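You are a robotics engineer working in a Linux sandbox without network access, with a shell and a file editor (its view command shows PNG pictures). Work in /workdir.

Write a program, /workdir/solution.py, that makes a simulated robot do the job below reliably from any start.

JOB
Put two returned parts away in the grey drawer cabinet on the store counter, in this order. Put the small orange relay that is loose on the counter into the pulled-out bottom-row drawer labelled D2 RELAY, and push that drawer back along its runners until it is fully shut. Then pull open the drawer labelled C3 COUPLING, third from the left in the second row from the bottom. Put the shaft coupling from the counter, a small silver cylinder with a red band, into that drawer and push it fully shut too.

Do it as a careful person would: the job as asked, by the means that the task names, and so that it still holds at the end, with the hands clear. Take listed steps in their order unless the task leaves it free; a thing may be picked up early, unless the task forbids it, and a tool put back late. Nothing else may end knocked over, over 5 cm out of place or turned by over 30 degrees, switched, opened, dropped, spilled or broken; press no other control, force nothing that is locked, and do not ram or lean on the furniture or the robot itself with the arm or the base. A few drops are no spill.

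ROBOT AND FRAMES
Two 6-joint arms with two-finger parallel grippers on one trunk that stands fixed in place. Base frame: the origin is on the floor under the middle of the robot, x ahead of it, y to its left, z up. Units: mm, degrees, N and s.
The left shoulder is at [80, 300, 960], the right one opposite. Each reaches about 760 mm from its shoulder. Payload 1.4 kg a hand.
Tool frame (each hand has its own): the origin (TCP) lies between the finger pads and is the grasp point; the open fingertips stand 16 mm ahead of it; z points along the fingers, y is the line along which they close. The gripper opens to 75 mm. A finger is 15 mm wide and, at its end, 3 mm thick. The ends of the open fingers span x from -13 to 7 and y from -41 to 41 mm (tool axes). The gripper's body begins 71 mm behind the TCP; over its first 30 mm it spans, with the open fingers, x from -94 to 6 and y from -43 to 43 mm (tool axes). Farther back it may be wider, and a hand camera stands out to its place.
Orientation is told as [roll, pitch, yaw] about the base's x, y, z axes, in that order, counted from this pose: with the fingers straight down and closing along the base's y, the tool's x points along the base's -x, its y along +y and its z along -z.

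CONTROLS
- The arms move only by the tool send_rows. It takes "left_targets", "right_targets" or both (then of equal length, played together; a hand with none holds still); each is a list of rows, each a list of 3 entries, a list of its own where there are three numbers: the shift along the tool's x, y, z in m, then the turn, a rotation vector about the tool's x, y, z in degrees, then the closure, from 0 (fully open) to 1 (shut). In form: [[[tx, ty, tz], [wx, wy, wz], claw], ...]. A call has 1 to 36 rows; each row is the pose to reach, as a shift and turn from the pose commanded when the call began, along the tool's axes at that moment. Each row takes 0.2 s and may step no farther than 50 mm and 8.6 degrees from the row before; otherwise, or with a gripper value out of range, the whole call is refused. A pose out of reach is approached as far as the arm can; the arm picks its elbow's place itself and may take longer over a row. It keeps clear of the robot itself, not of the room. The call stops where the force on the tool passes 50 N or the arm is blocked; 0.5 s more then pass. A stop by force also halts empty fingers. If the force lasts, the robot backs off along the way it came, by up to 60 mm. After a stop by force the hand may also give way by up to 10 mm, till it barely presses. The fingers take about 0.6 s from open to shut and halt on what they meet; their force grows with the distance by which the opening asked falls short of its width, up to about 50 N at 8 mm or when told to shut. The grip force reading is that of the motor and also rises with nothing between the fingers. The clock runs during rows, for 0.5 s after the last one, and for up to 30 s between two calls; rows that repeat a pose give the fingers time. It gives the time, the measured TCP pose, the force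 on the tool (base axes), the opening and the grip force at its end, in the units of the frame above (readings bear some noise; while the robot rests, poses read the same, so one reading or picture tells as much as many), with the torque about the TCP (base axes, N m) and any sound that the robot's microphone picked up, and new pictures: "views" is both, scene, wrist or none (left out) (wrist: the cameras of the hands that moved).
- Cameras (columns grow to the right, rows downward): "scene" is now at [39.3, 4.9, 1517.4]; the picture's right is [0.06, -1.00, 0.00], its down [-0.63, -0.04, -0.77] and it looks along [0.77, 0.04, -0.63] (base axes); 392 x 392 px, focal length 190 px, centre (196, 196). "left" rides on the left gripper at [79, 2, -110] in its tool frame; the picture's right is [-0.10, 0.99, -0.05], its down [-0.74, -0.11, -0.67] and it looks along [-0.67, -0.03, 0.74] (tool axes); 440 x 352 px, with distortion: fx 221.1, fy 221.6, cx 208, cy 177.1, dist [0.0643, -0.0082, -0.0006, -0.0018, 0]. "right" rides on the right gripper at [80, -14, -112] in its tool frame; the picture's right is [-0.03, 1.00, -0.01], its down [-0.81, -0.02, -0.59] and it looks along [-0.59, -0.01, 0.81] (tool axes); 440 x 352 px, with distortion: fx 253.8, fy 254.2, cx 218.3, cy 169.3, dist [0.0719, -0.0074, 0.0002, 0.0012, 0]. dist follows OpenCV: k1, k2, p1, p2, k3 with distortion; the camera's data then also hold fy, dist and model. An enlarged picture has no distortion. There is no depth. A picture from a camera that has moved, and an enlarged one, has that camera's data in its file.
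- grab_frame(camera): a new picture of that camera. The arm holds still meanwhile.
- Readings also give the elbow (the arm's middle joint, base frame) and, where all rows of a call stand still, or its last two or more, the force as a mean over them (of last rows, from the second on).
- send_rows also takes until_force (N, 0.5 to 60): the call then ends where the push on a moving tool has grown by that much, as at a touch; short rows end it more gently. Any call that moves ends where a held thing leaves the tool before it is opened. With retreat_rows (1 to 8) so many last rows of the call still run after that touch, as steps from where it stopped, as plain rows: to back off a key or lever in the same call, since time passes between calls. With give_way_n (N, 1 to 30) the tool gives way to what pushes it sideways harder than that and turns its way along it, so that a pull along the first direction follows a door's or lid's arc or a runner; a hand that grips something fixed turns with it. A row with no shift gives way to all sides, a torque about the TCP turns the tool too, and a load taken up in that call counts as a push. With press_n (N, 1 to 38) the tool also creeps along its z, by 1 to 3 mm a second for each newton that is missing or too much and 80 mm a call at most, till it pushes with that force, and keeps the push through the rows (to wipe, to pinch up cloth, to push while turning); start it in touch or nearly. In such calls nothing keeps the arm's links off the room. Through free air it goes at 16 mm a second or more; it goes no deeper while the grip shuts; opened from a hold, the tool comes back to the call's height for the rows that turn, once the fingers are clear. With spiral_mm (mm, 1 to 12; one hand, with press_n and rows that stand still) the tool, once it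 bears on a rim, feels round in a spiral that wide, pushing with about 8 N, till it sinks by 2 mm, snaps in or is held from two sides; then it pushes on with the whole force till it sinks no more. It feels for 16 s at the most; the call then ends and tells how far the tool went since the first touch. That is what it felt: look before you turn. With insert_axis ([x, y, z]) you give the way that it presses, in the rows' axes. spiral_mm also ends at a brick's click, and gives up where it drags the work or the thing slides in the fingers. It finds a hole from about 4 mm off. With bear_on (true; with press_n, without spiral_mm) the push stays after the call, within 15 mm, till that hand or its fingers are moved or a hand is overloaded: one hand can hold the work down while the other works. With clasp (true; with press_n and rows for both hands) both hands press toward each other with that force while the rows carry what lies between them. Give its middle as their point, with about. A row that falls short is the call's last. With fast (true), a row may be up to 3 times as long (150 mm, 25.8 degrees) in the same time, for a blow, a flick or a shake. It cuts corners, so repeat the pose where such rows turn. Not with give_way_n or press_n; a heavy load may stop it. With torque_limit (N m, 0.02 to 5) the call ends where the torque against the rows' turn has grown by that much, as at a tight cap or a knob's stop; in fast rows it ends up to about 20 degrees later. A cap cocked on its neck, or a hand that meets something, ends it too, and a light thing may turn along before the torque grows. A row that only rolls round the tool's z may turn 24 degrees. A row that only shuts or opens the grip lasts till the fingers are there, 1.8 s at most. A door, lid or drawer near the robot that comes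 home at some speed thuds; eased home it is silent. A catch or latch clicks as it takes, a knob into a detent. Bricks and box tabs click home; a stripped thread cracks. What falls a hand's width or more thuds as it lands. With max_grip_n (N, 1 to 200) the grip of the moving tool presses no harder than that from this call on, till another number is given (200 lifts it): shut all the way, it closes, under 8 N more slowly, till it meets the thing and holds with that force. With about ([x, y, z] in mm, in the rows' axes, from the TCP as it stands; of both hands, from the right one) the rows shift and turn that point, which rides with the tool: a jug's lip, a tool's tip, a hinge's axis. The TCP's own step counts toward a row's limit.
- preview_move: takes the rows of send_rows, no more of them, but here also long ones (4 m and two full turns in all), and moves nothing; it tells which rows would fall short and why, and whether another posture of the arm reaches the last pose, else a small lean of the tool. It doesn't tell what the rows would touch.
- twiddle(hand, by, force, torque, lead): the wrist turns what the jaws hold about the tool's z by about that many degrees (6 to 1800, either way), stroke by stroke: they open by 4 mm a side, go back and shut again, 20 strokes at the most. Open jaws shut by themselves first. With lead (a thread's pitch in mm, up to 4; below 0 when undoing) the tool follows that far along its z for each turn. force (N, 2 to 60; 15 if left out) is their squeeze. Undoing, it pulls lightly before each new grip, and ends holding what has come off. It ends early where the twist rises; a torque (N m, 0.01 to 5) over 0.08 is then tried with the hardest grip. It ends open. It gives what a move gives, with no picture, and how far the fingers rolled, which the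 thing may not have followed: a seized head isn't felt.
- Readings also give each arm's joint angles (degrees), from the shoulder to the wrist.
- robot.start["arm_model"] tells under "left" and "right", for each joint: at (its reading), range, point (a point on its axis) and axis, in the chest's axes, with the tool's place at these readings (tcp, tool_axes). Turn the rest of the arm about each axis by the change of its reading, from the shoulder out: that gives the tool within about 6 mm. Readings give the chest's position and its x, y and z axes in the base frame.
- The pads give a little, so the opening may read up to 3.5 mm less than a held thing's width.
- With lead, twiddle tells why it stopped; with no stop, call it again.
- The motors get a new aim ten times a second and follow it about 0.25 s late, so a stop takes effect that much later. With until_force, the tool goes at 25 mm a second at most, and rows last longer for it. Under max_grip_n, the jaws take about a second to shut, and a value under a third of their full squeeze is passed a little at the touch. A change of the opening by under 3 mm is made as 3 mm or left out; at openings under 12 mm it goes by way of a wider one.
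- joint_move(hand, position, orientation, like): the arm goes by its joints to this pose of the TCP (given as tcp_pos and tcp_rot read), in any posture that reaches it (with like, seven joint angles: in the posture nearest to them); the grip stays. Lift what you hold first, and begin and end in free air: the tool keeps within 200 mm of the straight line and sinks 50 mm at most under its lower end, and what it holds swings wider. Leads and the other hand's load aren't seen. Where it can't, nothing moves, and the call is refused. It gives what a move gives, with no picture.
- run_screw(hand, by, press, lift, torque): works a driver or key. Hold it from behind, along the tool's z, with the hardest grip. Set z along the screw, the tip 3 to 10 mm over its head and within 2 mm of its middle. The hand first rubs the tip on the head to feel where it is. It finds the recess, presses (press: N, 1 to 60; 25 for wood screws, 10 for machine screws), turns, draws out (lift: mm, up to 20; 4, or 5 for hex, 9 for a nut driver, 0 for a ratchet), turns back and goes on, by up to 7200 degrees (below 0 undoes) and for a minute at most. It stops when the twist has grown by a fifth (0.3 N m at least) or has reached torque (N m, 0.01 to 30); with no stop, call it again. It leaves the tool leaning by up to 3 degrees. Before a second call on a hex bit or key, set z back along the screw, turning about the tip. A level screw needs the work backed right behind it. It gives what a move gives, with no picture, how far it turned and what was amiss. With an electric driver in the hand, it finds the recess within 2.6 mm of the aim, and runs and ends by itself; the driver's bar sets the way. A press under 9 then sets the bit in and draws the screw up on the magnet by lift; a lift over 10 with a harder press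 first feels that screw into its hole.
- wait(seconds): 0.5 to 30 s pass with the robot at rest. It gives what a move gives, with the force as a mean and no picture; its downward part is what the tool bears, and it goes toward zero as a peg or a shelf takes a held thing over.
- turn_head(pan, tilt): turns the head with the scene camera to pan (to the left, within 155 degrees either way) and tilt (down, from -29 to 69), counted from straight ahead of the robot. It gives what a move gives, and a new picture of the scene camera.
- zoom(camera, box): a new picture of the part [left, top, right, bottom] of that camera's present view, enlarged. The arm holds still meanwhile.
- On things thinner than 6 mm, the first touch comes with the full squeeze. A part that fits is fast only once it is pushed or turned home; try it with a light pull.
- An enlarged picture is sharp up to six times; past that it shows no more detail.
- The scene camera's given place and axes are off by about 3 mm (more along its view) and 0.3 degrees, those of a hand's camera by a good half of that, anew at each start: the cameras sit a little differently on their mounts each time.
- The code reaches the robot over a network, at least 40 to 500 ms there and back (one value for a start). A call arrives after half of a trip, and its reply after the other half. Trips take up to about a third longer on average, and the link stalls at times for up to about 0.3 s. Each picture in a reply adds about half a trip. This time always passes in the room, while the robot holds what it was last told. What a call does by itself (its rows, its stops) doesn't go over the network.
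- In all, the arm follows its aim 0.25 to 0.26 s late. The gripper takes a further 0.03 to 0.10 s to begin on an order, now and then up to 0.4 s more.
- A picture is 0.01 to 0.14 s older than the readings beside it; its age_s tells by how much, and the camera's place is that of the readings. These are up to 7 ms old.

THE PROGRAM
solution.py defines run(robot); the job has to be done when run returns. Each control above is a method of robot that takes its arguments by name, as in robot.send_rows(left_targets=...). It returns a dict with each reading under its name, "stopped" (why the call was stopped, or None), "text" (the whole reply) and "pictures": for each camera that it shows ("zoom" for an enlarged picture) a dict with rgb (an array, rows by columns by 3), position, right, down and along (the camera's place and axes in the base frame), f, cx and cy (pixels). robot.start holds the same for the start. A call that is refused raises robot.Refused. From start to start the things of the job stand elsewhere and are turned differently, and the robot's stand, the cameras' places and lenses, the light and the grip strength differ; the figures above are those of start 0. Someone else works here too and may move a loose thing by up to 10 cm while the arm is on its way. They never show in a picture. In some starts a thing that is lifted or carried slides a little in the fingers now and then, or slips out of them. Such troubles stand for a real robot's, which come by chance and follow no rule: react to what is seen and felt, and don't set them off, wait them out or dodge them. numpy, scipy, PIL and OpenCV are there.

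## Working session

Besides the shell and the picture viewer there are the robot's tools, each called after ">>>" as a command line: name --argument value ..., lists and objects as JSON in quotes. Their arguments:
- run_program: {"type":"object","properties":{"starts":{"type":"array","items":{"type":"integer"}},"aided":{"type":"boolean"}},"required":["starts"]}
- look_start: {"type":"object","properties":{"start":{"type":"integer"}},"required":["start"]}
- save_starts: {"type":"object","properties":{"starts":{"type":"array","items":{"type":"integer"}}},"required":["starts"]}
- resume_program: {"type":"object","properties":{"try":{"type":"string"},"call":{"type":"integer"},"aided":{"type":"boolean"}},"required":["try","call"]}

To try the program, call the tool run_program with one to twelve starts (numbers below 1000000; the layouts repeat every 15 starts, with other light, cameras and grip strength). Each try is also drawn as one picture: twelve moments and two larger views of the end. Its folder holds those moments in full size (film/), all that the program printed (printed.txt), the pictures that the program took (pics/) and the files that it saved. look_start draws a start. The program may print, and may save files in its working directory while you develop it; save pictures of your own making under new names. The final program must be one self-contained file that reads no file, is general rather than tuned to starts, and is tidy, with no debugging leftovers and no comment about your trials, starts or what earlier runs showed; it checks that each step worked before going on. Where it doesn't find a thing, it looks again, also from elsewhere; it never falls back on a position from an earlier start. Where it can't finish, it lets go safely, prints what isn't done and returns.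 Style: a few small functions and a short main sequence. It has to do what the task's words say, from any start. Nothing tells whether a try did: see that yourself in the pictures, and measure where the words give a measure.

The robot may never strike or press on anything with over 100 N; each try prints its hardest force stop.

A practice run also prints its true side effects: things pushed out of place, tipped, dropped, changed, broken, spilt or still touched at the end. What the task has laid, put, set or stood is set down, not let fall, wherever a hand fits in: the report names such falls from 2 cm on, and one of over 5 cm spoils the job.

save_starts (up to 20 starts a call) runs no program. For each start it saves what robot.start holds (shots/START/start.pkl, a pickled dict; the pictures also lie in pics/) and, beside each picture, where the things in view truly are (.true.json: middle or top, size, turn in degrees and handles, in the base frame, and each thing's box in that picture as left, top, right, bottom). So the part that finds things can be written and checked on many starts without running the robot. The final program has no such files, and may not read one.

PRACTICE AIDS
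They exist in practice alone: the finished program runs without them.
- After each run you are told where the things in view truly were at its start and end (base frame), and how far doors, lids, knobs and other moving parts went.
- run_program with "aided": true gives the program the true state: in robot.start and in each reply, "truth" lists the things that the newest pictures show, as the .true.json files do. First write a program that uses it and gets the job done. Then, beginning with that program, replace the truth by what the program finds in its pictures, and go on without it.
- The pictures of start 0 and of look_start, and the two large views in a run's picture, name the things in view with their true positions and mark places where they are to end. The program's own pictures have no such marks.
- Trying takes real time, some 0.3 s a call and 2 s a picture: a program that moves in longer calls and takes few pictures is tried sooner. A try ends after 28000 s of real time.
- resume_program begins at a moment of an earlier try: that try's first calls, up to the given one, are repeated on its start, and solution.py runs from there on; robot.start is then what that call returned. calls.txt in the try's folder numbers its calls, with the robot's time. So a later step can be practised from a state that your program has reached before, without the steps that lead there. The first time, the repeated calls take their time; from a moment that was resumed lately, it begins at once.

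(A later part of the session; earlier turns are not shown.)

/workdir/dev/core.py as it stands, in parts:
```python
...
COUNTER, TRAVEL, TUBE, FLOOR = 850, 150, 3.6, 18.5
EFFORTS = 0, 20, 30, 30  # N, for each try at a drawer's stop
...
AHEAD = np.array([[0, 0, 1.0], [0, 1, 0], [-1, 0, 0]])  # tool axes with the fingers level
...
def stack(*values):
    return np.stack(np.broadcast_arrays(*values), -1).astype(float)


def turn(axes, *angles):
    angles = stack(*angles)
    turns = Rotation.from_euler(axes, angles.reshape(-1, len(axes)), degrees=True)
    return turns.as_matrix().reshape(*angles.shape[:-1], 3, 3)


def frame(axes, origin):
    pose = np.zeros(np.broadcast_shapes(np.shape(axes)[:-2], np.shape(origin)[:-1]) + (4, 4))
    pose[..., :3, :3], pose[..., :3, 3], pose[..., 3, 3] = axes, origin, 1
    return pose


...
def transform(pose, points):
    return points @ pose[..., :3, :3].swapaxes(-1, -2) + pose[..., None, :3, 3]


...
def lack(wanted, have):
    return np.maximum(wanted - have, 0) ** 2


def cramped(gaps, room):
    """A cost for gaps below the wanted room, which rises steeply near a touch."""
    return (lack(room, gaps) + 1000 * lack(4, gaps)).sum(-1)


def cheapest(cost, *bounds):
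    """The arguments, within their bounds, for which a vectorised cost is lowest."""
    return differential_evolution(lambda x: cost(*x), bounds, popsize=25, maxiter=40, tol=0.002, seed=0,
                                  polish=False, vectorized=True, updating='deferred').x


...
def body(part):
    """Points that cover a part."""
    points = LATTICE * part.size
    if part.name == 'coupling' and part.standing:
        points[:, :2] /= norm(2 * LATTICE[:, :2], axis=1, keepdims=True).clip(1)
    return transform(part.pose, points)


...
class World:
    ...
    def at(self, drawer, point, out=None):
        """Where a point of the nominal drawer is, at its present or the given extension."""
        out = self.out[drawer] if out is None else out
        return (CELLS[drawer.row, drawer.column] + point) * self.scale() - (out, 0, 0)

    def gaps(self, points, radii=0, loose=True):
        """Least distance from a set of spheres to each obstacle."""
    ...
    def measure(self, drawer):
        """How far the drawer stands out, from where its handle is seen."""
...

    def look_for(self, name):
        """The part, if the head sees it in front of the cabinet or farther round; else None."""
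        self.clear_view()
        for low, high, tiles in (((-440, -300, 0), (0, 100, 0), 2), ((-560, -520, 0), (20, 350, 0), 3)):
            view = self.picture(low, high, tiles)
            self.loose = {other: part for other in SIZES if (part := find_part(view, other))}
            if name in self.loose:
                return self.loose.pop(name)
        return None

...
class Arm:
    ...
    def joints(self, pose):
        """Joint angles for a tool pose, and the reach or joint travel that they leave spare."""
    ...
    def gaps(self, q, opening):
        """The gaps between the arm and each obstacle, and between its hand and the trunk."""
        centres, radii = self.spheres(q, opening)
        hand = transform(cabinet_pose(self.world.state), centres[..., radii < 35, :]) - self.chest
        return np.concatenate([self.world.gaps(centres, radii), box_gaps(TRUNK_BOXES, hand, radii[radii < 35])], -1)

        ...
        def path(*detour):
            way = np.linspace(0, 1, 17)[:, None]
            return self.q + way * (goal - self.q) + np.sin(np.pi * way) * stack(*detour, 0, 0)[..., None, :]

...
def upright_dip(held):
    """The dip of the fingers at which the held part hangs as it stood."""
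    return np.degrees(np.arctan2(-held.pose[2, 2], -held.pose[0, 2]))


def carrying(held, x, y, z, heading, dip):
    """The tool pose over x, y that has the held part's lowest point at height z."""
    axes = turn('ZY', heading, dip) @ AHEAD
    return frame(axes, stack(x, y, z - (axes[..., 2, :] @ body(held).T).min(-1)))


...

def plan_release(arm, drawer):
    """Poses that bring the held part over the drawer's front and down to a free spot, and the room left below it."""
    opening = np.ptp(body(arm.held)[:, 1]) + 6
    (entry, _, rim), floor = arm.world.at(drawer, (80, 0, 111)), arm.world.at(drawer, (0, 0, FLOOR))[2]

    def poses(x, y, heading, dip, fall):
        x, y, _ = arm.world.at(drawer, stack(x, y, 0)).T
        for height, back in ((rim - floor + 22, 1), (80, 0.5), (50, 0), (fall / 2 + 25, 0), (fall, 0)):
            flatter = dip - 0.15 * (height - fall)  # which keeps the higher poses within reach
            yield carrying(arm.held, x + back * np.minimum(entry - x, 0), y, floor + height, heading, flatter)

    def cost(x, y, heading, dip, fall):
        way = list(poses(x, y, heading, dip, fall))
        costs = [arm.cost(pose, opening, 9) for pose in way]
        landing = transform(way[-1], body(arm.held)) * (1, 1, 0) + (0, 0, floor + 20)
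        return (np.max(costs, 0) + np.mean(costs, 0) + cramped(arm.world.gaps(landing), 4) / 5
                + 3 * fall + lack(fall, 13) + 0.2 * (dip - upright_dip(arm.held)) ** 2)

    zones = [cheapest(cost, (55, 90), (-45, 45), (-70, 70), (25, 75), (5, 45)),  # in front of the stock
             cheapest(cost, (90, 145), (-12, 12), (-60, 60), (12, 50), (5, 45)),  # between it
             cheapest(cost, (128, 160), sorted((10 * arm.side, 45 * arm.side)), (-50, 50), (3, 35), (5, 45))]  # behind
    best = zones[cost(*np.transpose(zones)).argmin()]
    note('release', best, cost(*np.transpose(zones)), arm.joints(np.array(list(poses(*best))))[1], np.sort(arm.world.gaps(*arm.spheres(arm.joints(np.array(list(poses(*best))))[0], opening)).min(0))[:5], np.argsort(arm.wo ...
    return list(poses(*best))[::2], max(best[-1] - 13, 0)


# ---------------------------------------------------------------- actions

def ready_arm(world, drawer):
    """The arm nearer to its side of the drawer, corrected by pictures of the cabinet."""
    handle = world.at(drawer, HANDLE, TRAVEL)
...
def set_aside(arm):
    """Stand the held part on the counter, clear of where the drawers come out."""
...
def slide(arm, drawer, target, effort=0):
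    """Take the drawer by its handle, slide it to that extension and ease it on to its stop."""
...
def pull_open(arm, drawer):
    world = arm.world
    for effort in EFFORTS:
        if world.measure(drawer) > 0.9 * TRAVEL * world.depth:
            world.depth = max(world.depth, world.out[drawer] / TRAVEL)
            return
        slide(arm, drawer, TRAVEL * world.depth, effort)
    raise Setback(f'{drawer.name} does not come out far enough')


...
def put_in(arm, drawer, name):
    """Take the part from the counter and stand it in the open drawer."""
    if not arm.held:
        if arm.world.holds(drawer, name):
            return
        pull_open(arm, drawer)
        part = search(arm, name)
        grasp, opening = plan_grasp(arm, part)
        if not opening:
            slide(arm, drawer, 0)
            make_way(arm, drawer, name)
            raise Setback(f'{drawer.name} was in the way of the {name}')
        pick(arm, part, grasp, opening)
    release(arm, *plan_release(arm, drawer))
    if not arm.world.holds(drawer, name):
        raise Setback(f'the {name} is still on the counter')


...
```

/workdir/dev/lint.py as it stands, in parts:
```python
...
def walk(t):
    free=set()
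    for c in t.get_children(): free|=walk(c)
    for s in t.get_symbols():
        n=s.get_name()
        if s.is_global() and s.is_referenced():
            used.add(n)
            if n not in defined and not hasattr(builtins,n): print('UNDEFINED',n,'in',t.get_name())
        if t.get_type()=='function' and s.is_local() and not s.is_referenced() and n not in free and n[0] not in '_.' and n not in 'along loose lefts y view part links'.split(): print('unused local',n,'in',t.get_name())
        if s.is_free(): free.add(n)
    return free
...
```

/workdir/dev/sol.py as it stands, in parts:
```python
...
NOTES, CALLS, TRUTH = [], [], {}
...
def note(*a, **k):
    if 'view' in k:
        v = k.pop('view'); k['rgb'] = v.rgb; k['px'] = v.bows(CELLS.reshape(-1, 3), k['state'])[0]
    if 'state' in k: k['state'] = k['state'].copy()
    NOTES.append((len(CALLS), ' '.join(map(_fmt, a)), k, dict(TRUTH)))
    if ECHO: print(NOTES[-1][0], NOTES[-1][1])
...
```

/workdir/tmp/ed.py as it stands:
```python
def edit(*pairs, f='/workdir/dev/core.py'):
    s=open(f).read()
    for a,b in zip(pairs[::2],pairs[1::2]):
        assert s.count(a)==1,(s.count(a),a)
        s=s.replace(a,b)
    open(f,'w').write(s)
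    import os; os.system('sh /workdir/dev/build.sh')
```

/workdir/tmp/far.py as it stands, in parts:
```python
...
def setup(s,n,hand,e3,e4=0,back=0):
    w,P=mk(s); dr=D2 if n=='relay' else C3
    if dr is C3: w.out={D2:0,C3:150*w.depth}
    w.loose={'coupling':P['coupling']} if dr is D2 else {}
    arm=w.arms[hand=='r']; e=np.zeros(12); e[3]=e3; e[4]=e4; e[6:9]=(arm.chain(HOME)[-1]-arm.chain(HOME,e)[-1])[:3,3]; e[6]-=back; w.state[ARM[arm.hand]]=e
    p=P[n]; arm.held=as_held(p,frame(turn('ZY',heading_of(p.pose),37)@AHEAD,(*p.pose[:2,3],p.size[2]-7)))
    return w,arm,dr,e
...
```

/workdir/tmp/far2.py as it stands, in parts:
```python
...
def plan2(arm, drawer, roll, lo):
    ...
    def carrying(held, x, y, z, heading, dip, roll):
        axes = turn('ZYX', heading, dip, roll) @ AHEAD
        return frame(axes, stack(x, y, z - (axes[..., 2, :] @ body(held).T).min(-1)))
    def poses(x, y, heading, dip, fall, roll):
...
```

```bash
cd /workdir && export OMP_NUM_THREADS=1 && sed -i "s/along loose lefts y view part links/along loose lefts y view part links slack/" dev/lint.py && python3 - <<'E'
import sys; sys.path[:0]=['tmp']
from ed import edit
s=open('dev/core.py').read()
old=s[s.index('def plan_release'):s.index('# ---------------------------------------------------------------- actions')]
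new='''def plan_release(arm, drawer):
    """Poses that bring the held part over the drawer's front and down to a free spot, and the room left below it."""
    opening = np.ptp(body(arm.held)[:, 1]) + 6
    (entry, _, top), floor = arm.world.at(drawer, (80, 0, 133)), arm.world.at(drawer, (0, 0, FLOOR))[2]

    def pose(height, back, x, y, heading, dip, roll, fall):
        x, y, _ = arm.world.at(drawer, stack(x, y, 0)).T
        flatter = dip - 0.15 * (height - fall)  # which keeps the higher poses within reach
        return carrying(arm.held, x + back * np.minimum(entry - x, 0), y, floor + height, heading, flatter, roll)

    def cost(*spot):
        dip, roll, fall = spot[3:]
        costs = [arm.cost(pose(height, 0, *spot), opening, 9) for height in (75, 50, fall / 2 + 25, fall)]
        landing = transform(pose(fall, 0, *spot), body(arm.held)) * (1, 1, 0) + (0, 0, floor + 20)
        return (np.max(costs, 0) + np.mean(costs, 0) + cramped(arm.world.gaps(landing), 4) / 5 + 3 * fall
                + lack(fall, 12) + 100 * lack(fall, 38) + 0.2 * ((dip - upright_dip(arm.held)) ** 2 + roll ** 2))

    zones = [((55, 90), (-45, 45), (-70, 70), (25, 75)),  # x, y, heading and dip: in front of the stock,
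             ((90, 145), (-12, 12), (-60, 60), (12, 50)),  # between it
             ((128, 160), sorted((10 * arm.side, 52 * arm.side)), (-50, 50), (-8, 35))]  # and behind it
    spots = np.array([cheapest(cost, *zone, (-25, 25), (5, 47)) for zone in zones])
    spot = spots[cost(*spots.T).argmin()]
    slope = np.linspace(1, 0, 12)
    way = min((pose(np.r_[knee + slope * (top - floor - knee), 50, spot[-1]], np.r_[slope, 0, 0], *spot)
               for knee in range(60, 110, 6)), key=lambda poses: arm.cost(poses, opening, 14).sum())
    note('release', spot, cost(*spots.T), way[-3, 2, 3] - way[-2, 2, 3] + 50, arm.joints(way)[1][-3:], arm.gaps(arm.joints(way)[0], opening).min(1)[[0, -3, -2, -1]], arm.gaps(arm.joints(way)[0], opening)[:-2].min(), arm.gaps(arm.joints(way)[0], opening)[:-2].min(0).argmin(), np.argsort(arm.gaps(arm.joints(way)[0], opening).min(0))[:3].tolist())  # dev
    return way[[0, -3, -2, -1]], max(spot[-1] - 12, 0)


'''
edit(old,new,
'''def carrying(held, x, y, z, heading, dip):''','''def carrying(held, x, y, z, heading, dip, roll=0):''',
'''    axes = turn('ZY', heading, dip) @ AHEAD
    return frame(axes, stack(x, y, z - ''','''    axes = turn('ZYX', heading, dip, roll) @ AHEAD
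    return frame(axes, stack(x, y, z - ''',
'''    def look_for(self, name):''','''    def is_open(self, drawer):
        self.depth = max(self.depth, self.measure(drawer) / TRAVEL)
        return self.out[drawer] > 0.9 * TRAVEL * self.depth

    def look_for(self, name):''',
'''    world = arm.world
    for effort in EFFORTS:
        if world.measure(drawer) > 0.9 * TRAVEL * world.depth:
            world.depth = max(world.depth, world.out[drawer] / TRAVEL)
            return
        slide(arm, drawer, TRAVEL * world.depth, effort)
''','''    for effort in EFFORTS:
        if arm.world.is_open(drawer):
            return
        slide(arm, drawer, TRAVEL * arm.world.depth, effort)
''',
'''    """Take the part from the counter and stand it in the open drawer."""
''','''    """Take the part from the counter and stand it in the open drawer."""
    if arm.held and not arm.world.is_open(drawer):
        set_aside(arm)
''')
E
time python3 tmp/p1.py | grep -v r90 | cut -c1-175; cat > tmp/far3.py <<'E'
import sys; sys.path[:0]=['dev','tmp']
from far import *
def one(a):
    w,arm,dr,e=setup(*a); plan_release(arm,dr); return f'{a} {NOTES[-1][1][8:]}'
if __name__=='__main__':
    from multiprocessing import Pool
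    print('\n'.join(Pool(2).map(one,[(11,'coupling','l',-4,2,b) for b in (-5,0,5,10,15,20)],1)))
E
python3 tmp/far3.py
```

```text
0 r0 r [126.4 -2.2 40.6 26.6 -9.7 10.0] [588.4 90.4 192.0] 60.13 [22.2 20.9 14.2] [26.7 8.1 8.9 7.1] 8.13 6 [6, 23, 18] 6s
0 c0 r [128.3 -4.3 40.2 22.4 -13.7 12.8] [4042.7 153.6 254.2] 65.97 [9.9 9.9 9.0] [23.6 6.7 6.1 6.7] 6.69 11 [18, 25, 11] 7s
1 r0 r [125.1 -0.2 0.1 34.6 0.914 17.7] [332.6 122.4 222.0] 60.25 [32.5 30.1 21.2] [44.4 11.3 11.7 5.6] 11.34 6 [22, 23, 17] 6s
1 c0 r [127.0 -0.3 -0.955 33.4 0.871 17.0] [367.4 157.2 280.1] 60.28 [55.5 54.6 50.5] [42.8 10.4 10.5 4.6] 10.38 11 [17, 25, 24] 6s
2 r0 r [128.3 1.8 -1.3 32.9 -2.6 15.7] [322.4 110.9 225.8] 60.22 [48.0 45.7 36.5] [42.2 9.3 9.5 5.0] 9.34 6 [23, 22, 17] 6s
2 c0 r [130.0 0.2 -0.1 31.9 0.3 17.3] [377.6 144.8 300.9] 60.26 [81.8 80.9 76.9] [41.8 8.9 9.8 5.0] 8.90 11 [17, 22, 23] 7s
3 r0 r [138.6 -36.7 13.6 11.4 -13.2 30.2] [4797.6 2324.5 724.6] 71.86 [14.4 10.4 6.1] [35.8 4.5 5.6 4.1] 4.54 18 [18, 0, 21] 6s
3 c0 r [137.4 -34.7 9.5 13.8 -19.4 29.0] [32939.0 5840.0 649.8] 77.76 [12.5 9.7 6.7] [31.0 5.6 5.5 4.2] 5.55 18 [18, 21, 26] 6s
4 r0 r [139.0 -33.2 6.0 15.6 -7.3 26.0] [34317.1 1628.8 447.7] 59.98 [12.1 10.8 6.9] [34.9 6.6 7.6 4.4] 6.58 18 [21, 18, 1] 6s
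4 c0 r [138.1 -38.9 8.4 14.3 -18.3 29.8] [31892.7 9677.8 673.0] 71.72 [7.9 7.6 6.7] [35.0 4.6 4.6 4.3] 4.58 18 [21, 18, 1] 6s
5 r0 r [119.9 -2.6 2.0 40.4 2.7 15.9] [153.0 83.0 139.8] 60.36 [24.7 23.7 18.6] [50.0 14.8 13.4 6.2] 14.76 6 [22, 6, 17] 6s
5 c0 r [136.7 -24.5 26.3 27.1 -11.7 15.8] [241.0 180.9 152.2] 60.08 [50.2 50.6 51.3] [44.2 4.0 5.2 4.4] 4.05 11 [11, 21, 22] 6s
6 r0 r [129.5 -1.9 33.3 29.5 -14.4 9.9] [230.6 95.9 132.0] 66.28 [125.0 125.4 123.7] [31.6 8.9 9.3 7.3] 8.95 6 [21, 23, 6] 6s
6 c0 r [131.2 -5.8 31.3 28.8 -17.8 13.0] [741.2 145.2 172.8] 66.15 [33.5 35.3 39.4] [33.5 7.4 8.7 6.4] 7.38 11 [21, 11, 25] 7s
7 r0 l [120.4 3.1 -0.7 33.6 -2.4 17.5] [694.6 143.2 333.1] 60.25 [23.7 21.9 15.0] [38.2 10.8 10.1 4.2] 10.84 6 [23, 22, 17] 6s
7 c0 r [137.0 -18.0 31.1 18.6 -15.7 22.1] [35726.0 382.2 357.3] 71.90 [9.3 8.8 7.1] [36.4 4.7 4.9 4.2] 4.65 11 [21, 11, 18] 6s
8 r0 r [125.0 -0.2 0.2 35.1 2.2 17.1] [293.6 119.1 227.2] 60.25 [60.1 57.9 49.5] [44.7 11.4 11.9 5.0] 11.39 6 [22, 23, 17] 6s
8 c0 r [127.2 -1.084 3.2 33.5 3.6 18.0] [308.1 141.6 245.9] 60.24 [85.1 84.4 81.2] [43.8 10.3 10.9 4.7] 10.26 11 [17, 22, 24] 6s
9 r0 r [117.8 -0.4 0.3 33.3 0.1 17.6] [210.0 123.9 262.7] 60.21 [116.3 114.0 105.7] [34.5 7.9 8.7 6.2] 7.85 6 [23, 22, 18] 6s
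9 c0 r [128.7 -0.3 0.7 31.0 0.2 14.7] [241.7 114.3 247.2] 60.25 [143.9 144.3 142.7] [40.4 8.1 9.5 5.2] 8.08 11 [17, 24, 23] 7s
10 r0 l [125.1 1.156 -0.827 31.4 -1.4 17.4] [325.1 149.4 386.7] 60.20 [110.0 111.4 116.1] [36.7 7.2 8.5 4.7] 7.25 6 [23, 22, 17] 6s
10 c0 l [127.3 -0.2 -0.4 33.5 0.2 20.9] [394.3 197.0 273.2] 60.28 [51.3 50.6 48.1] [43.9 10.6 10.7 5.2] 10.65 11 [17, 22, 23] 7s
11 r0 l [121.0 3.0 -2.6 35.4 -4.3 18.1] [597.7 129.2 299.7] 60.29 [15.3 13.8 8.2] [43.1 13.3 10.9 5.2] 13.27 6 [23, 17, 22] 6s
11 c0 l [140.3 39.0 -30.2 6.1 4.7 36.7] [42750.5 71204.2 986.0] 83.74 [5.8 7.3 7.4] [33.1 6.9 8.0 4.0] 6.91 1 [20, 18, 1] 6s
12 r0 r [117.5 -2.1 1.265 32.6 2.2 16.6] [175.2 111.8 239.3] 60.20 [76.5 74.1 65.0] [36.1 7.5 8.7 5.5] 7.54 6 [22, 23, 17] 6s
12 c0 r [123.6 -0.1 0.3 37.5 0.781 17.2] [201.9 130.7 205.0] 60.30 [100.1 99.2 95.1] [45.1 10.3 10.2 6.2] 10.33 11 [17, 22, 27] 6s
13 r0 r [116.9 -2.0 2.7 32.7 3.5 18.1] [229.3 136.9 288.0] 60.23 [31.0 28.7 20.1] [36.5 8.4 9.3 5.3] 8.42 6 [22, 23, 17] 6s
13 c0 r [124.6 0.6 -1.6 38.0 -2.4 19.7] [257.9 214.0 280.8] 60.22 [37.8 36.8 32.5] [44.8 9.5 9.2 4.5] 9.49 11 [17, 11, 23] 6s
14 r0 r [122.6 -0.2 -0.6 31.3 -0.839 17.5] [322.2 179.2 401.8] 60.19 [89.5 87.2 78.7] [33.9 6.5 7.1 4.6] 6.51 6 [18, 23, 22] 6s
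14 c0 r [128.2 0.0 1.6 32.0 0.5 18.8] [363.3 199.3 330.6] 60.27 [116.8 116.1 112.8] [43.5 10.6 9.5 4.0] 10.59 11 [17, 23, 22] 7s
(11, 'coupling', 'l', -4, 2, -5) [141.1 36.4 -32.4 1.8 2.3 39.0] [51266.0 91032.9 1274.9] 89.42 [4.6 7.2 7.5] [24.5 5.5 6.8 4.0] 5.54 1 [18, 20, 1]
(11, 'coupling', 'l', -4, 2, 0) [140.0 38.1 -31.4 0.897 -0.4 39.5] [74763.8 99772.5 1705.7] 83.49 [4.1 6.4 6.7] [23.6 6.9 8.0 3.6] 6.91 1 [20, 18, 1]
(11, 'coupling', 'l', -4, 2, 5) [140.1 40.3 -30.3 -0.6 -1.8 40.6] [81495.7 172831.6 2131.0] 77.54 [4.0 6.0 6.3] [22.2 6.8 7.7 3.8] 2.77 18 [18, 20, 1]
(11, 'coupling', 'l', -4, 2, 10) [136.7 49.9 -35.1 -2.6 -9.0 41.8] [86945.0 233848.7 5924.4] 89.19 [4.6 8.3 8.7] [24.8 11.0 3.9 3.1] 10.14 18 [20, 18, 1]
(11, 'coupling', 'l', -4, 2, 15) [135.8 50.0 -33.5 -3.2 -9.9 42.5] [94621.8 363625.1 5991.1] 83.31 [3.6 6.6 7.0] [23.6 6.7 3.9 3.2] 5.53 18 [20, 18, 1]
(11, 'coupling', 'l', -4, 2, 20) [133.5 50.7 -36.3 -6.1 -12.0 44.4] [141427.0 723825.1 8023.7] 83.18 [2.8 6.5 6.9] [19.7 4.6 3.7 3.1] 2.73 18 [18, 20, 19]
real	2m27.431s
user	4m16.022s
sys	0m19.304s
```

>>> run_program --starts '[131,146,138,139,142,135,140,141,137,148]' --aided true

```text
start 131: the program ran to its end; ended at 354 s after 181 calls; force stops 0; side effects: shaft coupling was let fall 4 cm into its place; picture: runs/020_start131/film.png
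truly, at the start (base frame, mm): timer relay middle [466.0, 99.0, 915.0], turned 14.0 degrees; electrics cabinet drawer d-two middle [684.0, 166.0, 942.0], slid to 144.6 (shut 0.0, open 148.0); electrics cabinet drawer c-three middle [845.0, 36.0, 1060.0], slid to 0.0 (shut 0.0, open 148.0); shaft coupling middle [565.0, -7.0, 913.0], turned -13.0 degrees; issue card middle [409.0, 420.0, 896.0], turned -79.0 degrees; pre-inked stamp middle [477.0, 641.0, 932.0], turned -83.0 degrees
truly, at the end (base frame, mm): timer relay middle [869.0, 190.0, 936.0], turned -48.0 degrees; electrics cabinet drawer d-two middle [828.0, 183.0, 942.0], slid to -0.0 (shut 0.0, open 148.0); electrics cabinet drawer c-three middle [845.0, 36.0, 1060.0], slid to -0.0 (shut 0.0, open 148.0); shaft coupling middle [906.0, 72.0, 1051.0], turned -9.0 degrees; issue card middle [409.0, 420.0, 896.0], turned -79.0 degrees; pre-inked stamp middle [477.0, 641.0, 932.0], turned -83.0 degrees
truly, parts that move: electrics cabinet drawer d-two slides from 0 (shut) to 148 (open) mm: 144.6 at the start, -0 to 144.6 on the way, -0 at the end; electrics cabinet drawer c-three slides from 0 (shut) to 148 (open) mm: 0 at the start, 0 to 147.9 on the way, -0 at the end; electrics cabinet drawer b-one slides from 0 (shut) to 148 (open) mm: 0 at the start, 0 to 0 on the way, 0 at the end; electrics cabinet drawer b-two slides from 0 (shut) to 148 (open) mm: 0 at the start, 0 to 0 on the way, 0 at the end; electrics cabinet drawer c-one slides from 0 (shut) to 148 (open) mm: 0 at the start, 0 to 0 on the way, 0 at the end; electrics cabinet drawer c-two slides from 0 (shut) to 148 (open) mm: 0 at the start, 0 to 0 on the way, 0 at the end; electrics cabinet drawer a-one slides from 0 (shut) to 148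 (open) mm: -0 at the start, -0 to -0 on the way, -0 at the end; electrics cabinet drawer a-two slides from 0 (shut) to 148 (open) mm: 0 at the start, 0 to 0 on the way, 0 at the end

start 146: the program ran to its end; ended at 393 s after 181 calls; force stops 0; side effects: shaft coupling was let fall 3 cm into its place; picture: runs/020_start146/film.png
truly, at the start (base frame, mm): timer relay middle [466.0, 99.0, 915.0], turned 14.0 degrees; electrics cabinet drawer d-two middle [684.0, 166.0, 942.0], slid to 144.6 (shut 0.0, open 148.0); electrics cabinet drawer c-three middle [845.0, 36.0, 1060.0], slid to 0.0 (shut 0.0, open 148.0); shaft coupling middle [565.0, -7.0, 913.0], turned -13.0 degrees; issue card middle [409.0, 420.0, 896.0], turned -79.0 degrees; pre-inked stamp middle [477.0, 641.0, 932.0], turned -83.0 degrees
truly, at the end (base frame, mm): timer relay middle [859.0, 187.0, 936.0], turned 10.0 degrees; electrics cabinet drawer d-two middle [828.0, 183.0, 942.0], slid to -0.0 (shut 0.0, open 148.0); electrics cabinet drawer c-three middle [845.0, 36.0, 1060.0], slid to -0.0 (shut 0.0, open 148.0); shaft coupling middle [905.0, 70.0, 1051.0], turned -9.0 degrees; issue card middle [409.0, 420.0, 896.0], turned -79.0 degrees; pre-inked stamp middle [477.0, 641.0, 932.0], turned -83.0 degrees
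truly, parts that move: electrics cabinet drawer d-two slides from 0 (shut) to 148 (open) mm: 144.6 at the start, -0 to 144.6 on the way, -0 at the end; electrics cabinet drawer c-three slides from 0 (shut) to 148 (open) mm: 0 at the start, 0 to 147.9 on the way, -0 at the end; electrics cabinet drawer b-one slides from 0 (shut) to 148 (open) mm: 0 at the start, 0 to 0 on the way, 0 at the end; electrics cabinet drawer b-two slides from 0 (shut) to 148 (open) mm: 0 at the start, 0 to 0 on the way, 0 at the end; electrics cabinet drawer c-one slides from 0 (shut) to 148 (open) mm: 0 at the start, 0 to 0 on the way, 0 at the end; electrics cabinet drawer c-two slides from 0 (shut) to 148 (open) mm: 0 at the start, 0 to 0 on the way, 0 at the end; electrics cabinet drawer a-one slides from 0 (shut) to 148 (open) mm: -0 at the start, -0 to -0 on the way, -0 at the end; electrics cabinet drawer a-two slides from 0 (shut) to 148 (open) mm: 0 at the start, 0 to 0 on the way, 0 at the end

start 138: the program ran to its end; ended at 405 s after 205 calls; force stops 1, the hardest at 55 N; side effects: timer relay was let fall 3 cm into its place; picture: runs/020_start138/film.png
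truly, at the start (base frame, mm): timer relay middle [540.0, -190.0, 803.0], turned -53.0 degrees; electrics cabinet drawer d-two middle [770.0, -148.0, 828.0], slid to 145.5 (shut 0.0, open 146.0); electrics cabinet drawer c-three middle [910.0, -288.0, 935.0], slid to 0.0 (shut 0.0, open 146.0); shaft coupling middle [566.0, -283.0, 801.0], turned 14.0 degrees; pre-inked stamp middle [577.0, 302.0, 817.0], turned -92.0 degrees; issue card middle [599.0, 115.0, 785.0], turned -88.0 degrees
truly, at the end (base frame, mm): timer relay middle [967.0, -199.0, 821.0], turned 13.0 degrees; electrics cabinet drawer d-two middle [915.0, -154.0, 828.0], slid to -0.0 (shut 0.0, open 146.0); electrics cabinet drawer c-three middle [910.0, -288.0, 935.0], slid to -0.0 (shut 0.0, open 146.0); shaft coupling middle [955.0, -322.0, 927.0], turned 36.0 degrees; pre-inked stamp middle [577.0, 302.0, 817.0], turned -92.0 degrees
truly, parts that move: electrics cabinet drawer d-two slides from 0 (shut) to 146 (open) mm: 145.5 at the start, 0 to 145.5 on the way, -0 at the end; electrics cabinet drawer c-three slides from 0 (shut) to 146 (open) mm: 0 at the start, 0 to 145.5 on the way, -0 at the end; electrics cabinet drawer b-three slides from 0 (shut) to 146 (open) mm: 0 at the start, 0 to 0 on the way, 0 at the end; electrics cabinet drawer b-two slides from 0 (shut) to 146 (open) mm: 0 at the start, 0 to 0 on the way, 0 at the end; electrics cabinet drawer a-three slides from 0 (shut) to 146 (open) mm: 0 at the start, 0 to 0 on the way, 0 at the end; electrics cabinet drawer c-two slides from 0 (shut) to 146 (open) mm: 0 at the start, 0 to 0 on the way, 0 at the end; electrics cabinet drawer a-two slides from 0 (shut) to 146 (open) mm: 0 at the start, 0 to 0 on the way, 0 at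 the end; electrics cabinet drawer b-four slides from 0 (shut) to 146 (open) mm: 0 at the start, 0 to 0 on the way, 0 at the end

start 139: the program ran to its end; ended at 244 s after 126 calls; force stops 0; side effects: newrelay on the floor; picture: runs/020_start139/film.png
truly, at the start (base frame, mm): timer relay middle [419.0, -115.0, 895.0], turned 81.0 degrees; electrics cabinet drawer d-two middle [714.0, -30.0, 922.0], slid to 143.7 (shut 0.0, open 144.0); electrics cabinet drawer c-three middle [865.0, -189.0, 1038.0], slid to 0.0 (shut 0.0, open 144.0); shaft coupling middle [438.0, -174.0, 896.0], turned 12.0 degrees; issue card middle [461.0, 270.0, 876.0], turned -84.0 degrees; pre-inked stamp middle [402.0, 475.0, 912.0], turned -88.0 degrees
truly, at the end (base frame, mm): electrics cabinet drawer d-two middle [714.0, -30.0, 922.0], slid to 143.7 (shut 0.0, open 144.0); electrics cabinet drawer c-three middle [865.0, -189.0, 1038.0], slid to 0.0 (shut 0.0, open 144.0); shaft coupling middle [438.0, -174.0, 896.0], turned 12.0 degrees; pre-inked stamp middle [402.0, 475.0, 912.0], turned -88.0 degrees; issue card middle [461.0, 270.0, 876.0], turned -84.0 degrees
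truly, parts that move: electrics cabinet drawer d-two slides from 0 (shut) to 144 (open) mm: 143.7 at the start, 143.7 to 143.7 on the way, 143.7 at the end; electrics cabinet drawer c-three slides from 0 (shut) to 144 (open) mm: 0 at the start, 0 to 0 on the way, 0 at the end; electrics cabinet drawer b-three slides from 0 (shut) to 144 (open) mm: 0 at the start, 0 to 0 on the way, 0 at the end; electrics cabinet drawer b-two slides from 0 (shut) to 144 (open) mm: 0 at the start, 0 to 0 on the way, 0 at the end; electrics cabinet drawer c-two slides from 0 (shut) to 144 (open) mm: 0 at the start, 0 to 0 on the way, 0 at the end; electrics cabinet drawer a-three slides from 0 (shut) to 144 (open) mm: 0 at the start, 0 to 0 on the way, 0 at the end; electrics cabinet drawer a-two slides from 0 (shut) to 144 (open) mm: 0 at the start, 0 to 0 on the way, 0 at the end; electrics cabinet drawer d-three slides from 0 (shut) to 144 (open) mm: 0 at the start, 0 to 0 on the way, 0 at the end
Trying again: the fingers did not close on the relay.
Trying again: stopped in row 8 (right hand): the held thing left the tool; the commanded pose is now the measured one.
Trying again: the relay slipped out of the fingers.
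Trying again: the relay is not to be seen on the counter.
Trying again: the relay is not to be seen on the counter.
Stopped, as the relay is not to be seen on the counter. Not done: put the relay into D2, shut D2, put the coupling into C3, shut C3.

start 142: the program ran to its end; ended at 355 s after 182 calls; force stops 0; side effects: none; picture: runs/020_start142/film.png
truly, at the start (base frame, mm): timer relay middle [367.0, 61.0, 889.0], turned -82.0 degrees; electrics cabinet drawer d-two middle [680.0, 112.0, 917.0], slid to 138.8 (shut 0.0, open 147.0); electrics cabinet drawer c-three middle [816.0, -40.0, 1036.0], slid to 0.0 (shut 0.0, open 147.0); shaft coupling middle [399.0, -48.0, 888.0], turned -19.0 degrees; issue card middle [445.0, 401.0, 870.0], turned -87.0 degrees
truly, at the end (base frame, mm): timer relay middle [848.0, 110.0, 910.0], turned 6.0 degrees; electrics cabinet drawer d-two middle [818.0, 109.0, 917.0], slid to -0.0 (shut 0.0, open 147.0); electrics cabinet drawer c-three middle [816.0, -40.0, 1036.0], slid to -0.0 (shut 0.0, open 147.0); shaft coupling middle [875.0, -61.0, 1028.0], turned -40.0 degrees; pre-inked stamp middle [375.0, 609.0, 906.0], turned -91.0 degrees; issue card middle [445.0, 401.0, 870.0], turned -87.0 degrees
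truly, parts that move: electrics cabinet drawer d-two slides from 0 (shut) to 147 (open) mm: 138.8 at the start, -0 to 138.8 on the way, -0 at the end; electrics cabinet drawer c-three slides from 0 (shut) to 147 (open) mm: 0 at the start, 0 to 147 on the way, -0 at the end; electrics cabinet drawer b-one slides from 0 (shut) to 147 (open) mm: 0 at the start, 0 to 0 on the way, 0 at the end; electrics cabinet drawer b-two slides from 0 (shut) to 147 (open) mm: 0 at the start, 0 to 0 on the way, 0 at the end; electrics cabinet drawer c-one slides from 0 (shut) to 147 (open) mm: 0 at the start, 0 to 0 on the way, 0 at the end; electrics cabinet drawer c-two slides from 0 (shut) to 147 (open) mm: 0 at the start, 0 to 0 on the way, 0 at the end; electrics cabinet drawer a-one slides from 0 (shut) to 147 (open) mm: 0 at the start, 0 to 0 on the way, 0 at the end; electrics cabinet drawer a-two slides from 0 (shut) to 147 (open) mm: 0 at the start, 0 to 0 on the way, 0 at the end

start 135: the program ran to its end; ended at 365 s after 173 calls; force stops 0; side effects: none; picture: runs/020_start135/film.png
truly, at the start (base frame, mm): timer relay middle [427.0, -32.0, 918.0], turned -46.0 degrees; electrics cabinet drawer d-two middle [656.0, -9.0, 943.0], slid to 156.1 (shut 0.0, open 156.0); electrics cabinet drawer c-three middle [816.0, -170.0, 1057.0], slid to 0.0 (shut 0.0, open 156.0); shaft coupling middle [515.0, -160.0, 917.0], turned 7.0 degrees; issue card middle [421.0, 296.0, 898.0], turned -85.0 degrees; pre-inked stamp middle [463.0, 509.0, 935.0], turned -89.0 degrees
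truly, at the end (base frame, mm): timer relay middle [851.0, -15.0, 937.0], turned -46.0 degrees; electrics cabinet drawer d-two middle [812.0, -5.0, 943.0], slid to -0.0 (shut 0.0, open 156.0); electrics cabinet drawer c-three middle [816.0, -170.0, 1057.0], slid to -0.0 (shut 0.0, open 156.0); shaft coupling middle [856.0, -168.0, 1051.0], turned 63.0 degrees; pre-inked stamp middle [463.0, 509.0, 935.0], turned -89.0 degrees; issue card middle [421.0, 296.0, 898.0], turned -85.0 degrees
truly, parts that move: electrics cabinet drawer d-two slides from 0 (shut) to 156 (open) mm: 156.1 at the start, -0 to 156.1 on the way, -0 at the end; electrics cabinet drawer c-three slides from 0 (shut) to 156 (open) mm: 0 at the start, 0 to 156.1 on the way, -0 at the end; electrics cabinet drawer b-three slides from 0 (shut) to 156 (open) mm: 0 at the start, 0 to 0 on the way, 0 at the end; electrics cabinet drawer b-two slides from 0 (shut) to 156 (open) mm: 0 at the start, 0 to 0 on the way, 0 at the end; electrics cabinet drawer c-two slides from 0 (shut) to 156 (open) mm: 0 at the start, 0 to 0 on the way, 0 at the end; electrics cabinet drawer a-three slides from 0 (shut) to 156 (open) mm: 0 at the start, 0 to 0 on the way, 0 at the end; electrics cabinet drawer a-two slides from 0 (shut) to 156 (open) mm: 0 at the start, 0 to 0 on the way, 0 at the end; electrics cabinet drawer d-three slides from 0 (shut) to 156 (open) mm: 0 at the start, 0 to 0 on the way, 0 at the end

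start 140: the program ran to its end; ended at 406 s after 175 calls; force stops 0; side effects: none; picture: runs/020_start140/film.png
truly, at the start (base frame, mm): timer relay middle [390.0, -342.0, 923.0], turned 10.0 degrees; electrics cabinet drawer d-two middle [630.0, -474.0, 947.0], slid to 163.6 (shut 0.0, open 164.0); electrics cabinet drawer c-three middle [636.0, -708.0, 1057.0], slid to 0.0 (shut 0.0, open 164.0); shaft coupling middle [321.0, -372.0, 923.0], turned -27.0 degrees
truly, at the end (base frame, mm): timer relay middle [759.0, -602.0, 942.0], turned -41.0 degrees; electrics cabinet drawer d-two middle [749.0, -586.0, 947.0], slid to -0.0 (shut 0.0, open 164.0); electrics cabinet drawer c-three middle [636.0, -708.0, 1057.0], slid to -0.0 (shut 0.0, open 164.0); shaft coupling middle [658.0, -768.0, 1052.0], turned -50.0 degrees; electrics cabinet drawer b-four middle [522.0, -829.0, 1168.0], slid to 0.0 (shut 0.0, open 164.0); electrics cabinet drawer c-four middle [522.0, -829.0, 1057.0], slid to 0.0 (shut 0.0, open 164.0)
truly, parts that move: electrics cabinet drawer d-two slides from 0 (shut) to 164 (open) mm: 163.6 at the start, -0 to 163.6 on the way, -0 at the end; electrics cabinet drawer c-three slides from 0 (shut) to 164 (open) mm: 0 at the start, 0 to 163.6 on the way, -0 at the end; electrics cabinet drawer b-four slides from 0 (shut) to 164 (open) mm: 0 at the start, 0 to 0 on the way, 0 at the end; electrics cabinet drawer c-four slides from 0 (shut) to 164 (open) mm: 0 at the start, 0 to 0 on the way, 0 at the end; electrics cabinet drawer a-four slides from 0 (shut) to 164 (open) mm: 0 at the start, 0 to 0 on the way, 0 at the end; electrics cabinet drawer b-three slides from 0 (shut) to 164 (open) mm: 0 at the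 start, 0 to 0 on the way, 0 at the end; electrics cabinet drawer b-two slides from 0 (shut) to 164 (open) mm: 0 at the start, 0 to 0 on the way, 0 at the end; electrics cabinet drawer c-two slides from 0 (shut) to 164 (open) mm: 0 at the start, 0 to 0 on the way, 0 at the end

start 141: the program ran to its end; ended at 462 s after 206 calls; force stops 0; side effects: none; picture: runs/020_start141/film.png
truly, at the start (base frame, mm): timer relay middle [177.0, -584.0, 947.0], turned -24.0 degrees; electrics cabinet drawer d-two middle [215.0, -784.0, 976.0], slid to 167.1 (shut 0.0, open 167.0); electrics cabinet drawer c-three middle [80.0, -964.0, 1101.0], slid to 0.0 (shut 0.0, open 167.0); shaft coupling middle [21.0, -671.0, 945.0], turned -70.0 degrees; pre-inked stamp middle [704.0, -576.0, 964.0], turned -175.0 degrees
truly, at the end (base frame, mm): timer relay middle [229.0, -986.0, 968.0], turned -45.0 degrees; electrics cabinet drawer d-two middle [230.0, -951.0, 976.0], slid to -0.0 (shut 0.0, open 167.0); electrics cabinet drawer c-three middle [80.0, -964.0, 1101.0], slid to -0.0 (shut 0.0, open 167.0); issue card middle [484.0, -545.0, 927.0], turned -171.0 degrees
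truly, parts that move: electrics cabinet drawer d-two slides from 0 (shut) to 167 (open) mm: 167.1 at the start, -0 to 167.1 on the way, -0 at the end; electrics cabinet drawer c-three slides from 0 (shut) to 167 (open) mm: 0 at the start, 0 to 167.1 on the way, -0 at the end; electrics cabinet drawer b-three slides from 0 (shut) to 167 (open) mm: 0 at the start, 0 to 0 on the way, 0 at the end; electrics cabinet drawer b-two slides from 0 (shut) to 167 (open) mm: 0 at the start, 0 to 0 on the way, 0 at the end; electrics cabinet drawer c-two slides from 0 (shut) to 167 (open) mm: 0 at the start, 0 to 0 on the way, 0 at the end; electrics cabinet drawer a-three slides from 0 (shut) to 167 (open) mm: 0 at the start, 0 to 0 on the way, 0 at the end; electrics cabinet drawer a-two slides from 0 (shut) to 167 (open) mm: 0 at the start, 0 to 0 on the way, 0 at the end; electrics cabinet drawer b-four slides from 0 (shut) to 167 (open) mm: 0 at the start, 0 to 0 on the way, 0 at the end

start 137: the program ran to its end; ended at 367 s after 177 calls; force stops 0; side effects: shaft coupling was let fall 3 cm into its place; picture: runs/020_start137/film.png
truly, at the start (base frame, mm): timer relay middle [462.0, -41.0, 820.0], turned -104.0 degrees; electrics cabinet drawer d-two middle [620.0, -30.0, 845.0], slid to 136.6 (shut 0.0, open 137.0); electrics cabinet drawer c-three middle [747.0, -176.0, 953.0], slid to 0.0 (shut 0.0, open 137.0); shaft coupling middle [468.0, -150.0, 820.0], turned 8.0 degrees; issue card middle [437.0, 246.0, 803.0], turned -90.0 degrees; pre-inked stamp middle [484.0, 430.0, 835.0], turned -94.0 degrees; plug-in relay middle [619.0, -58.0, 839.0], turned -9.0 degrees; electrics cabinet drawer d-four middle [738.0, -314.0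, 845.0], slid to 0.0 (shut 0.0, open 137.0); electrics cabinet drawer c-four middle [738.0, -314.0, 953.0], slid to 0.0 (shut 0.0, open 137.0); electrics cabinet drawer d-three middle [747.0, -176.0, 845.0], slid to 0.0 (shut 0.0, open 137.0); fittings cabinet drawer d-four middle [775.0, 294.0, 843.0], slid to 0.0 (shut 0.0, open 140.0); camera cable middle [612.0, -603.0, 807.0]; fittings cabinet drawer c-four middle [775.0, 294.0, 946.0], slid to 0.0 (shut 0.0, open 140.0); electrics cabinet drawer b-four middle [738.0, -314.0, 1061.0], slid to 0.0 (shut 0.0, open 137.0); electrics cabinet drawer b-three middle [747.0, -176.0, 1061.0], slid to 0.0 (shut 0.0, open 137.0); fittings cabinet drawer d-three middle [784.0, 433.0, 843.0], slid to 0.0 (shut 0.0, open 140.0)
truly, at the end (base frame, mm): timer relay middle [786.0, -44.0, 839.0], turned 171.0 degrees; electrics cabinet drawer d-two middle [756.0, -39.0, 845.0], slid to -0.0 (shut 0.0, open 137.0); electrics cabinet drawer c-three middle [747.0, -176.0, 953.0], slid to -0.0 (shut 0.0, open 137.0); pre-inked stamp middle [484.0, 430.0, 835.0], turned -94.0 degrees; issue card middle [437.0, 246.0, 803.0], turned -90.0 degrees
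truly, parts that move: electrics cabinet drawer d-two slides from 0 (shut) to 137 (open) mm: 136.6 at the start, -0 to 136.6 on the way, -0 at the end; electrics cabinet drawer c-three slides from 0 (shut) to 137 (open) mm: 0 at the start, 0 to 136.6 on the way, -0 at the end; electrics cabinet drawer d-four slides from 0 (shut) to 137 (open) mm: 0 at the start, 0 to 0 on the way, 0 at the end; electrics cabinet drawer c-four slides from 0 (shut) to 137 (open) mm: 0 at the start, 0 to 0 on the way, 0 at the end; electrics cabinet drawer d-three slides from 0 (shut) to 137 (open) mm: 0 at the start, 0 to 0 on the way, 0 at the end; fittings cabinet drawer d-four slides from 0 (shut) to 140 (open) mm: 0 at the start, 0 to 0 on the way, 0 at the end; fittings cabinet drawer c-four slides from 0 (shut) to 140 (open) mm: 0 at the start, 0 to 0 on the way, 0 at the end; electrics cabinet drawer b-four slides from 0 (shut) to 137 (open) mm: 0 at the start, 0 to 0 on the way, 0 at the end

start 148: the program ran to its end; ended at 374 s after 191 calls; force stops 0; side effects: none; picture: runs/020_start148/film.png
truly, at the start (base frame, mm): timer relay middle [400.0, -30.0, 831.0], turned -76.0 degrees; electrics cabinet drawer d-two middle [652.0, -21.0, 854.0], slid to 139.1 (shut 0.0, open 151.0); electrics cabinet drawer c-three middle [779.0, -170.0, 957.0], slid to 0.0 (shut 0.0, open 151.0); shaft coupling middle [435.0, -155.0, 830.0], turned 7.0 degrees; issue card middle [477.0, 260.0, 813.0], turned -91.0 degrees; pre-inked stamp middle [459.0, 454.0, 847.0], turned -95.0 degrees; electrics cabinet drawer d-four middle [768.0, -309.0, 854.0], slid to 0.0 (shut 0.0, open 151.0); electrics cabinet drawer c-four middle [768.0, -309.0, 957.0], slid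 to -0.0 (shut 0.0, open 151.0); plug-in relay middle [656.0, 7.0, 849.0], turned -9.0 degrees; electrics cabinet drawer d-three middle [779.0, -170.0, 854.0], slid to 0.0 (shut 0.0, open 151.0); electrics cabinet drawer b-four middle [768.0, -309.0, 1060.0], slid to 0.0 (shut 0.0, open 151.0); fittings cabinet drawer d-four middle [825.0, 304.0, 855.0], slid to 0.0 (shut 0.0, open 144.0); fittings cabinet drawer c-four middle [825.0, 304.0, 960.0], slid to 0.0 (shut 0.0, open 144.0); camera cable middle [631.0, -660.0, 818.0]; electrics cabinet drawer b-three middle [779.0, -170.0, 1060.0], slid to 0.0 (shut 0.0, open 151.0); electrics cabinet drawer d-one middle [802.0, 107.0, 854.0], slid to 0.0 (shut 0.0, open 151.0)
truly, at the end (base frame, mm): timer relay middle [816.0, -34.0, 849.0], turned 173.0 degrees; electrics cabinet drawer d-two middle [790.0, -32.0, 854.0], slid to -0.0 (shut 0.0, open 151.0); electrics cabinet drawer c-three middle [779.0, -170.0, 957.0], slid to -0.0 (shut 0.0, open 151.0); shaft coupling middle [803.0, -174.0, 950.0], turned -20.0 degrees; pre-inked stamp middle [459.0, 454.0, 847.0], turned -95.0 degrees; issue card middle [477.0, 260.0, 813.0], turned -91.0 degrees
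truly, parts that move: electrics cabinet drawer d-two slides from 0 (shut) to 151 (open) mm: 139.1 at the start, -0 to 139.1 on the way, -0 at the end; electrics cabinet drawer c-three slides from 0 (shut) to 151 (open) mm: 0 at the start, 0 to 151 on the way, -0 at the end; electrics cabinet drawer d-four slides from 0 (shut) to 151 (open) mm: 0 at the start, 0 to 0 on the way, 0 at the end; electrics cabinet drawer c-four slides from 0 (shut) to 151 (open) mm: -0 at the start, -0 to -0 on the way, -0 at the end; electrics cabinet drawer d-three slides from 0 (shut) to 151 (open) mm: 0 at the start, 0 to 0 on the way, 0 at the end; electrics cabinet drawer b-four slides from 0 (shut) to 151 (open) mm: 0 at the start, 0 to 0 on the way, 0 at the end; fittings cabinet drawer d-four slides from 0 (shut) to 144 (open) mm: 0 at the start, 0 to 0 on the way, 0 at the end; fittings cabinet drawer c-four slides from 0 (shut) to 144 (open) mm: 0 at the start, 0 to 0 on the way, 0 at the end
```

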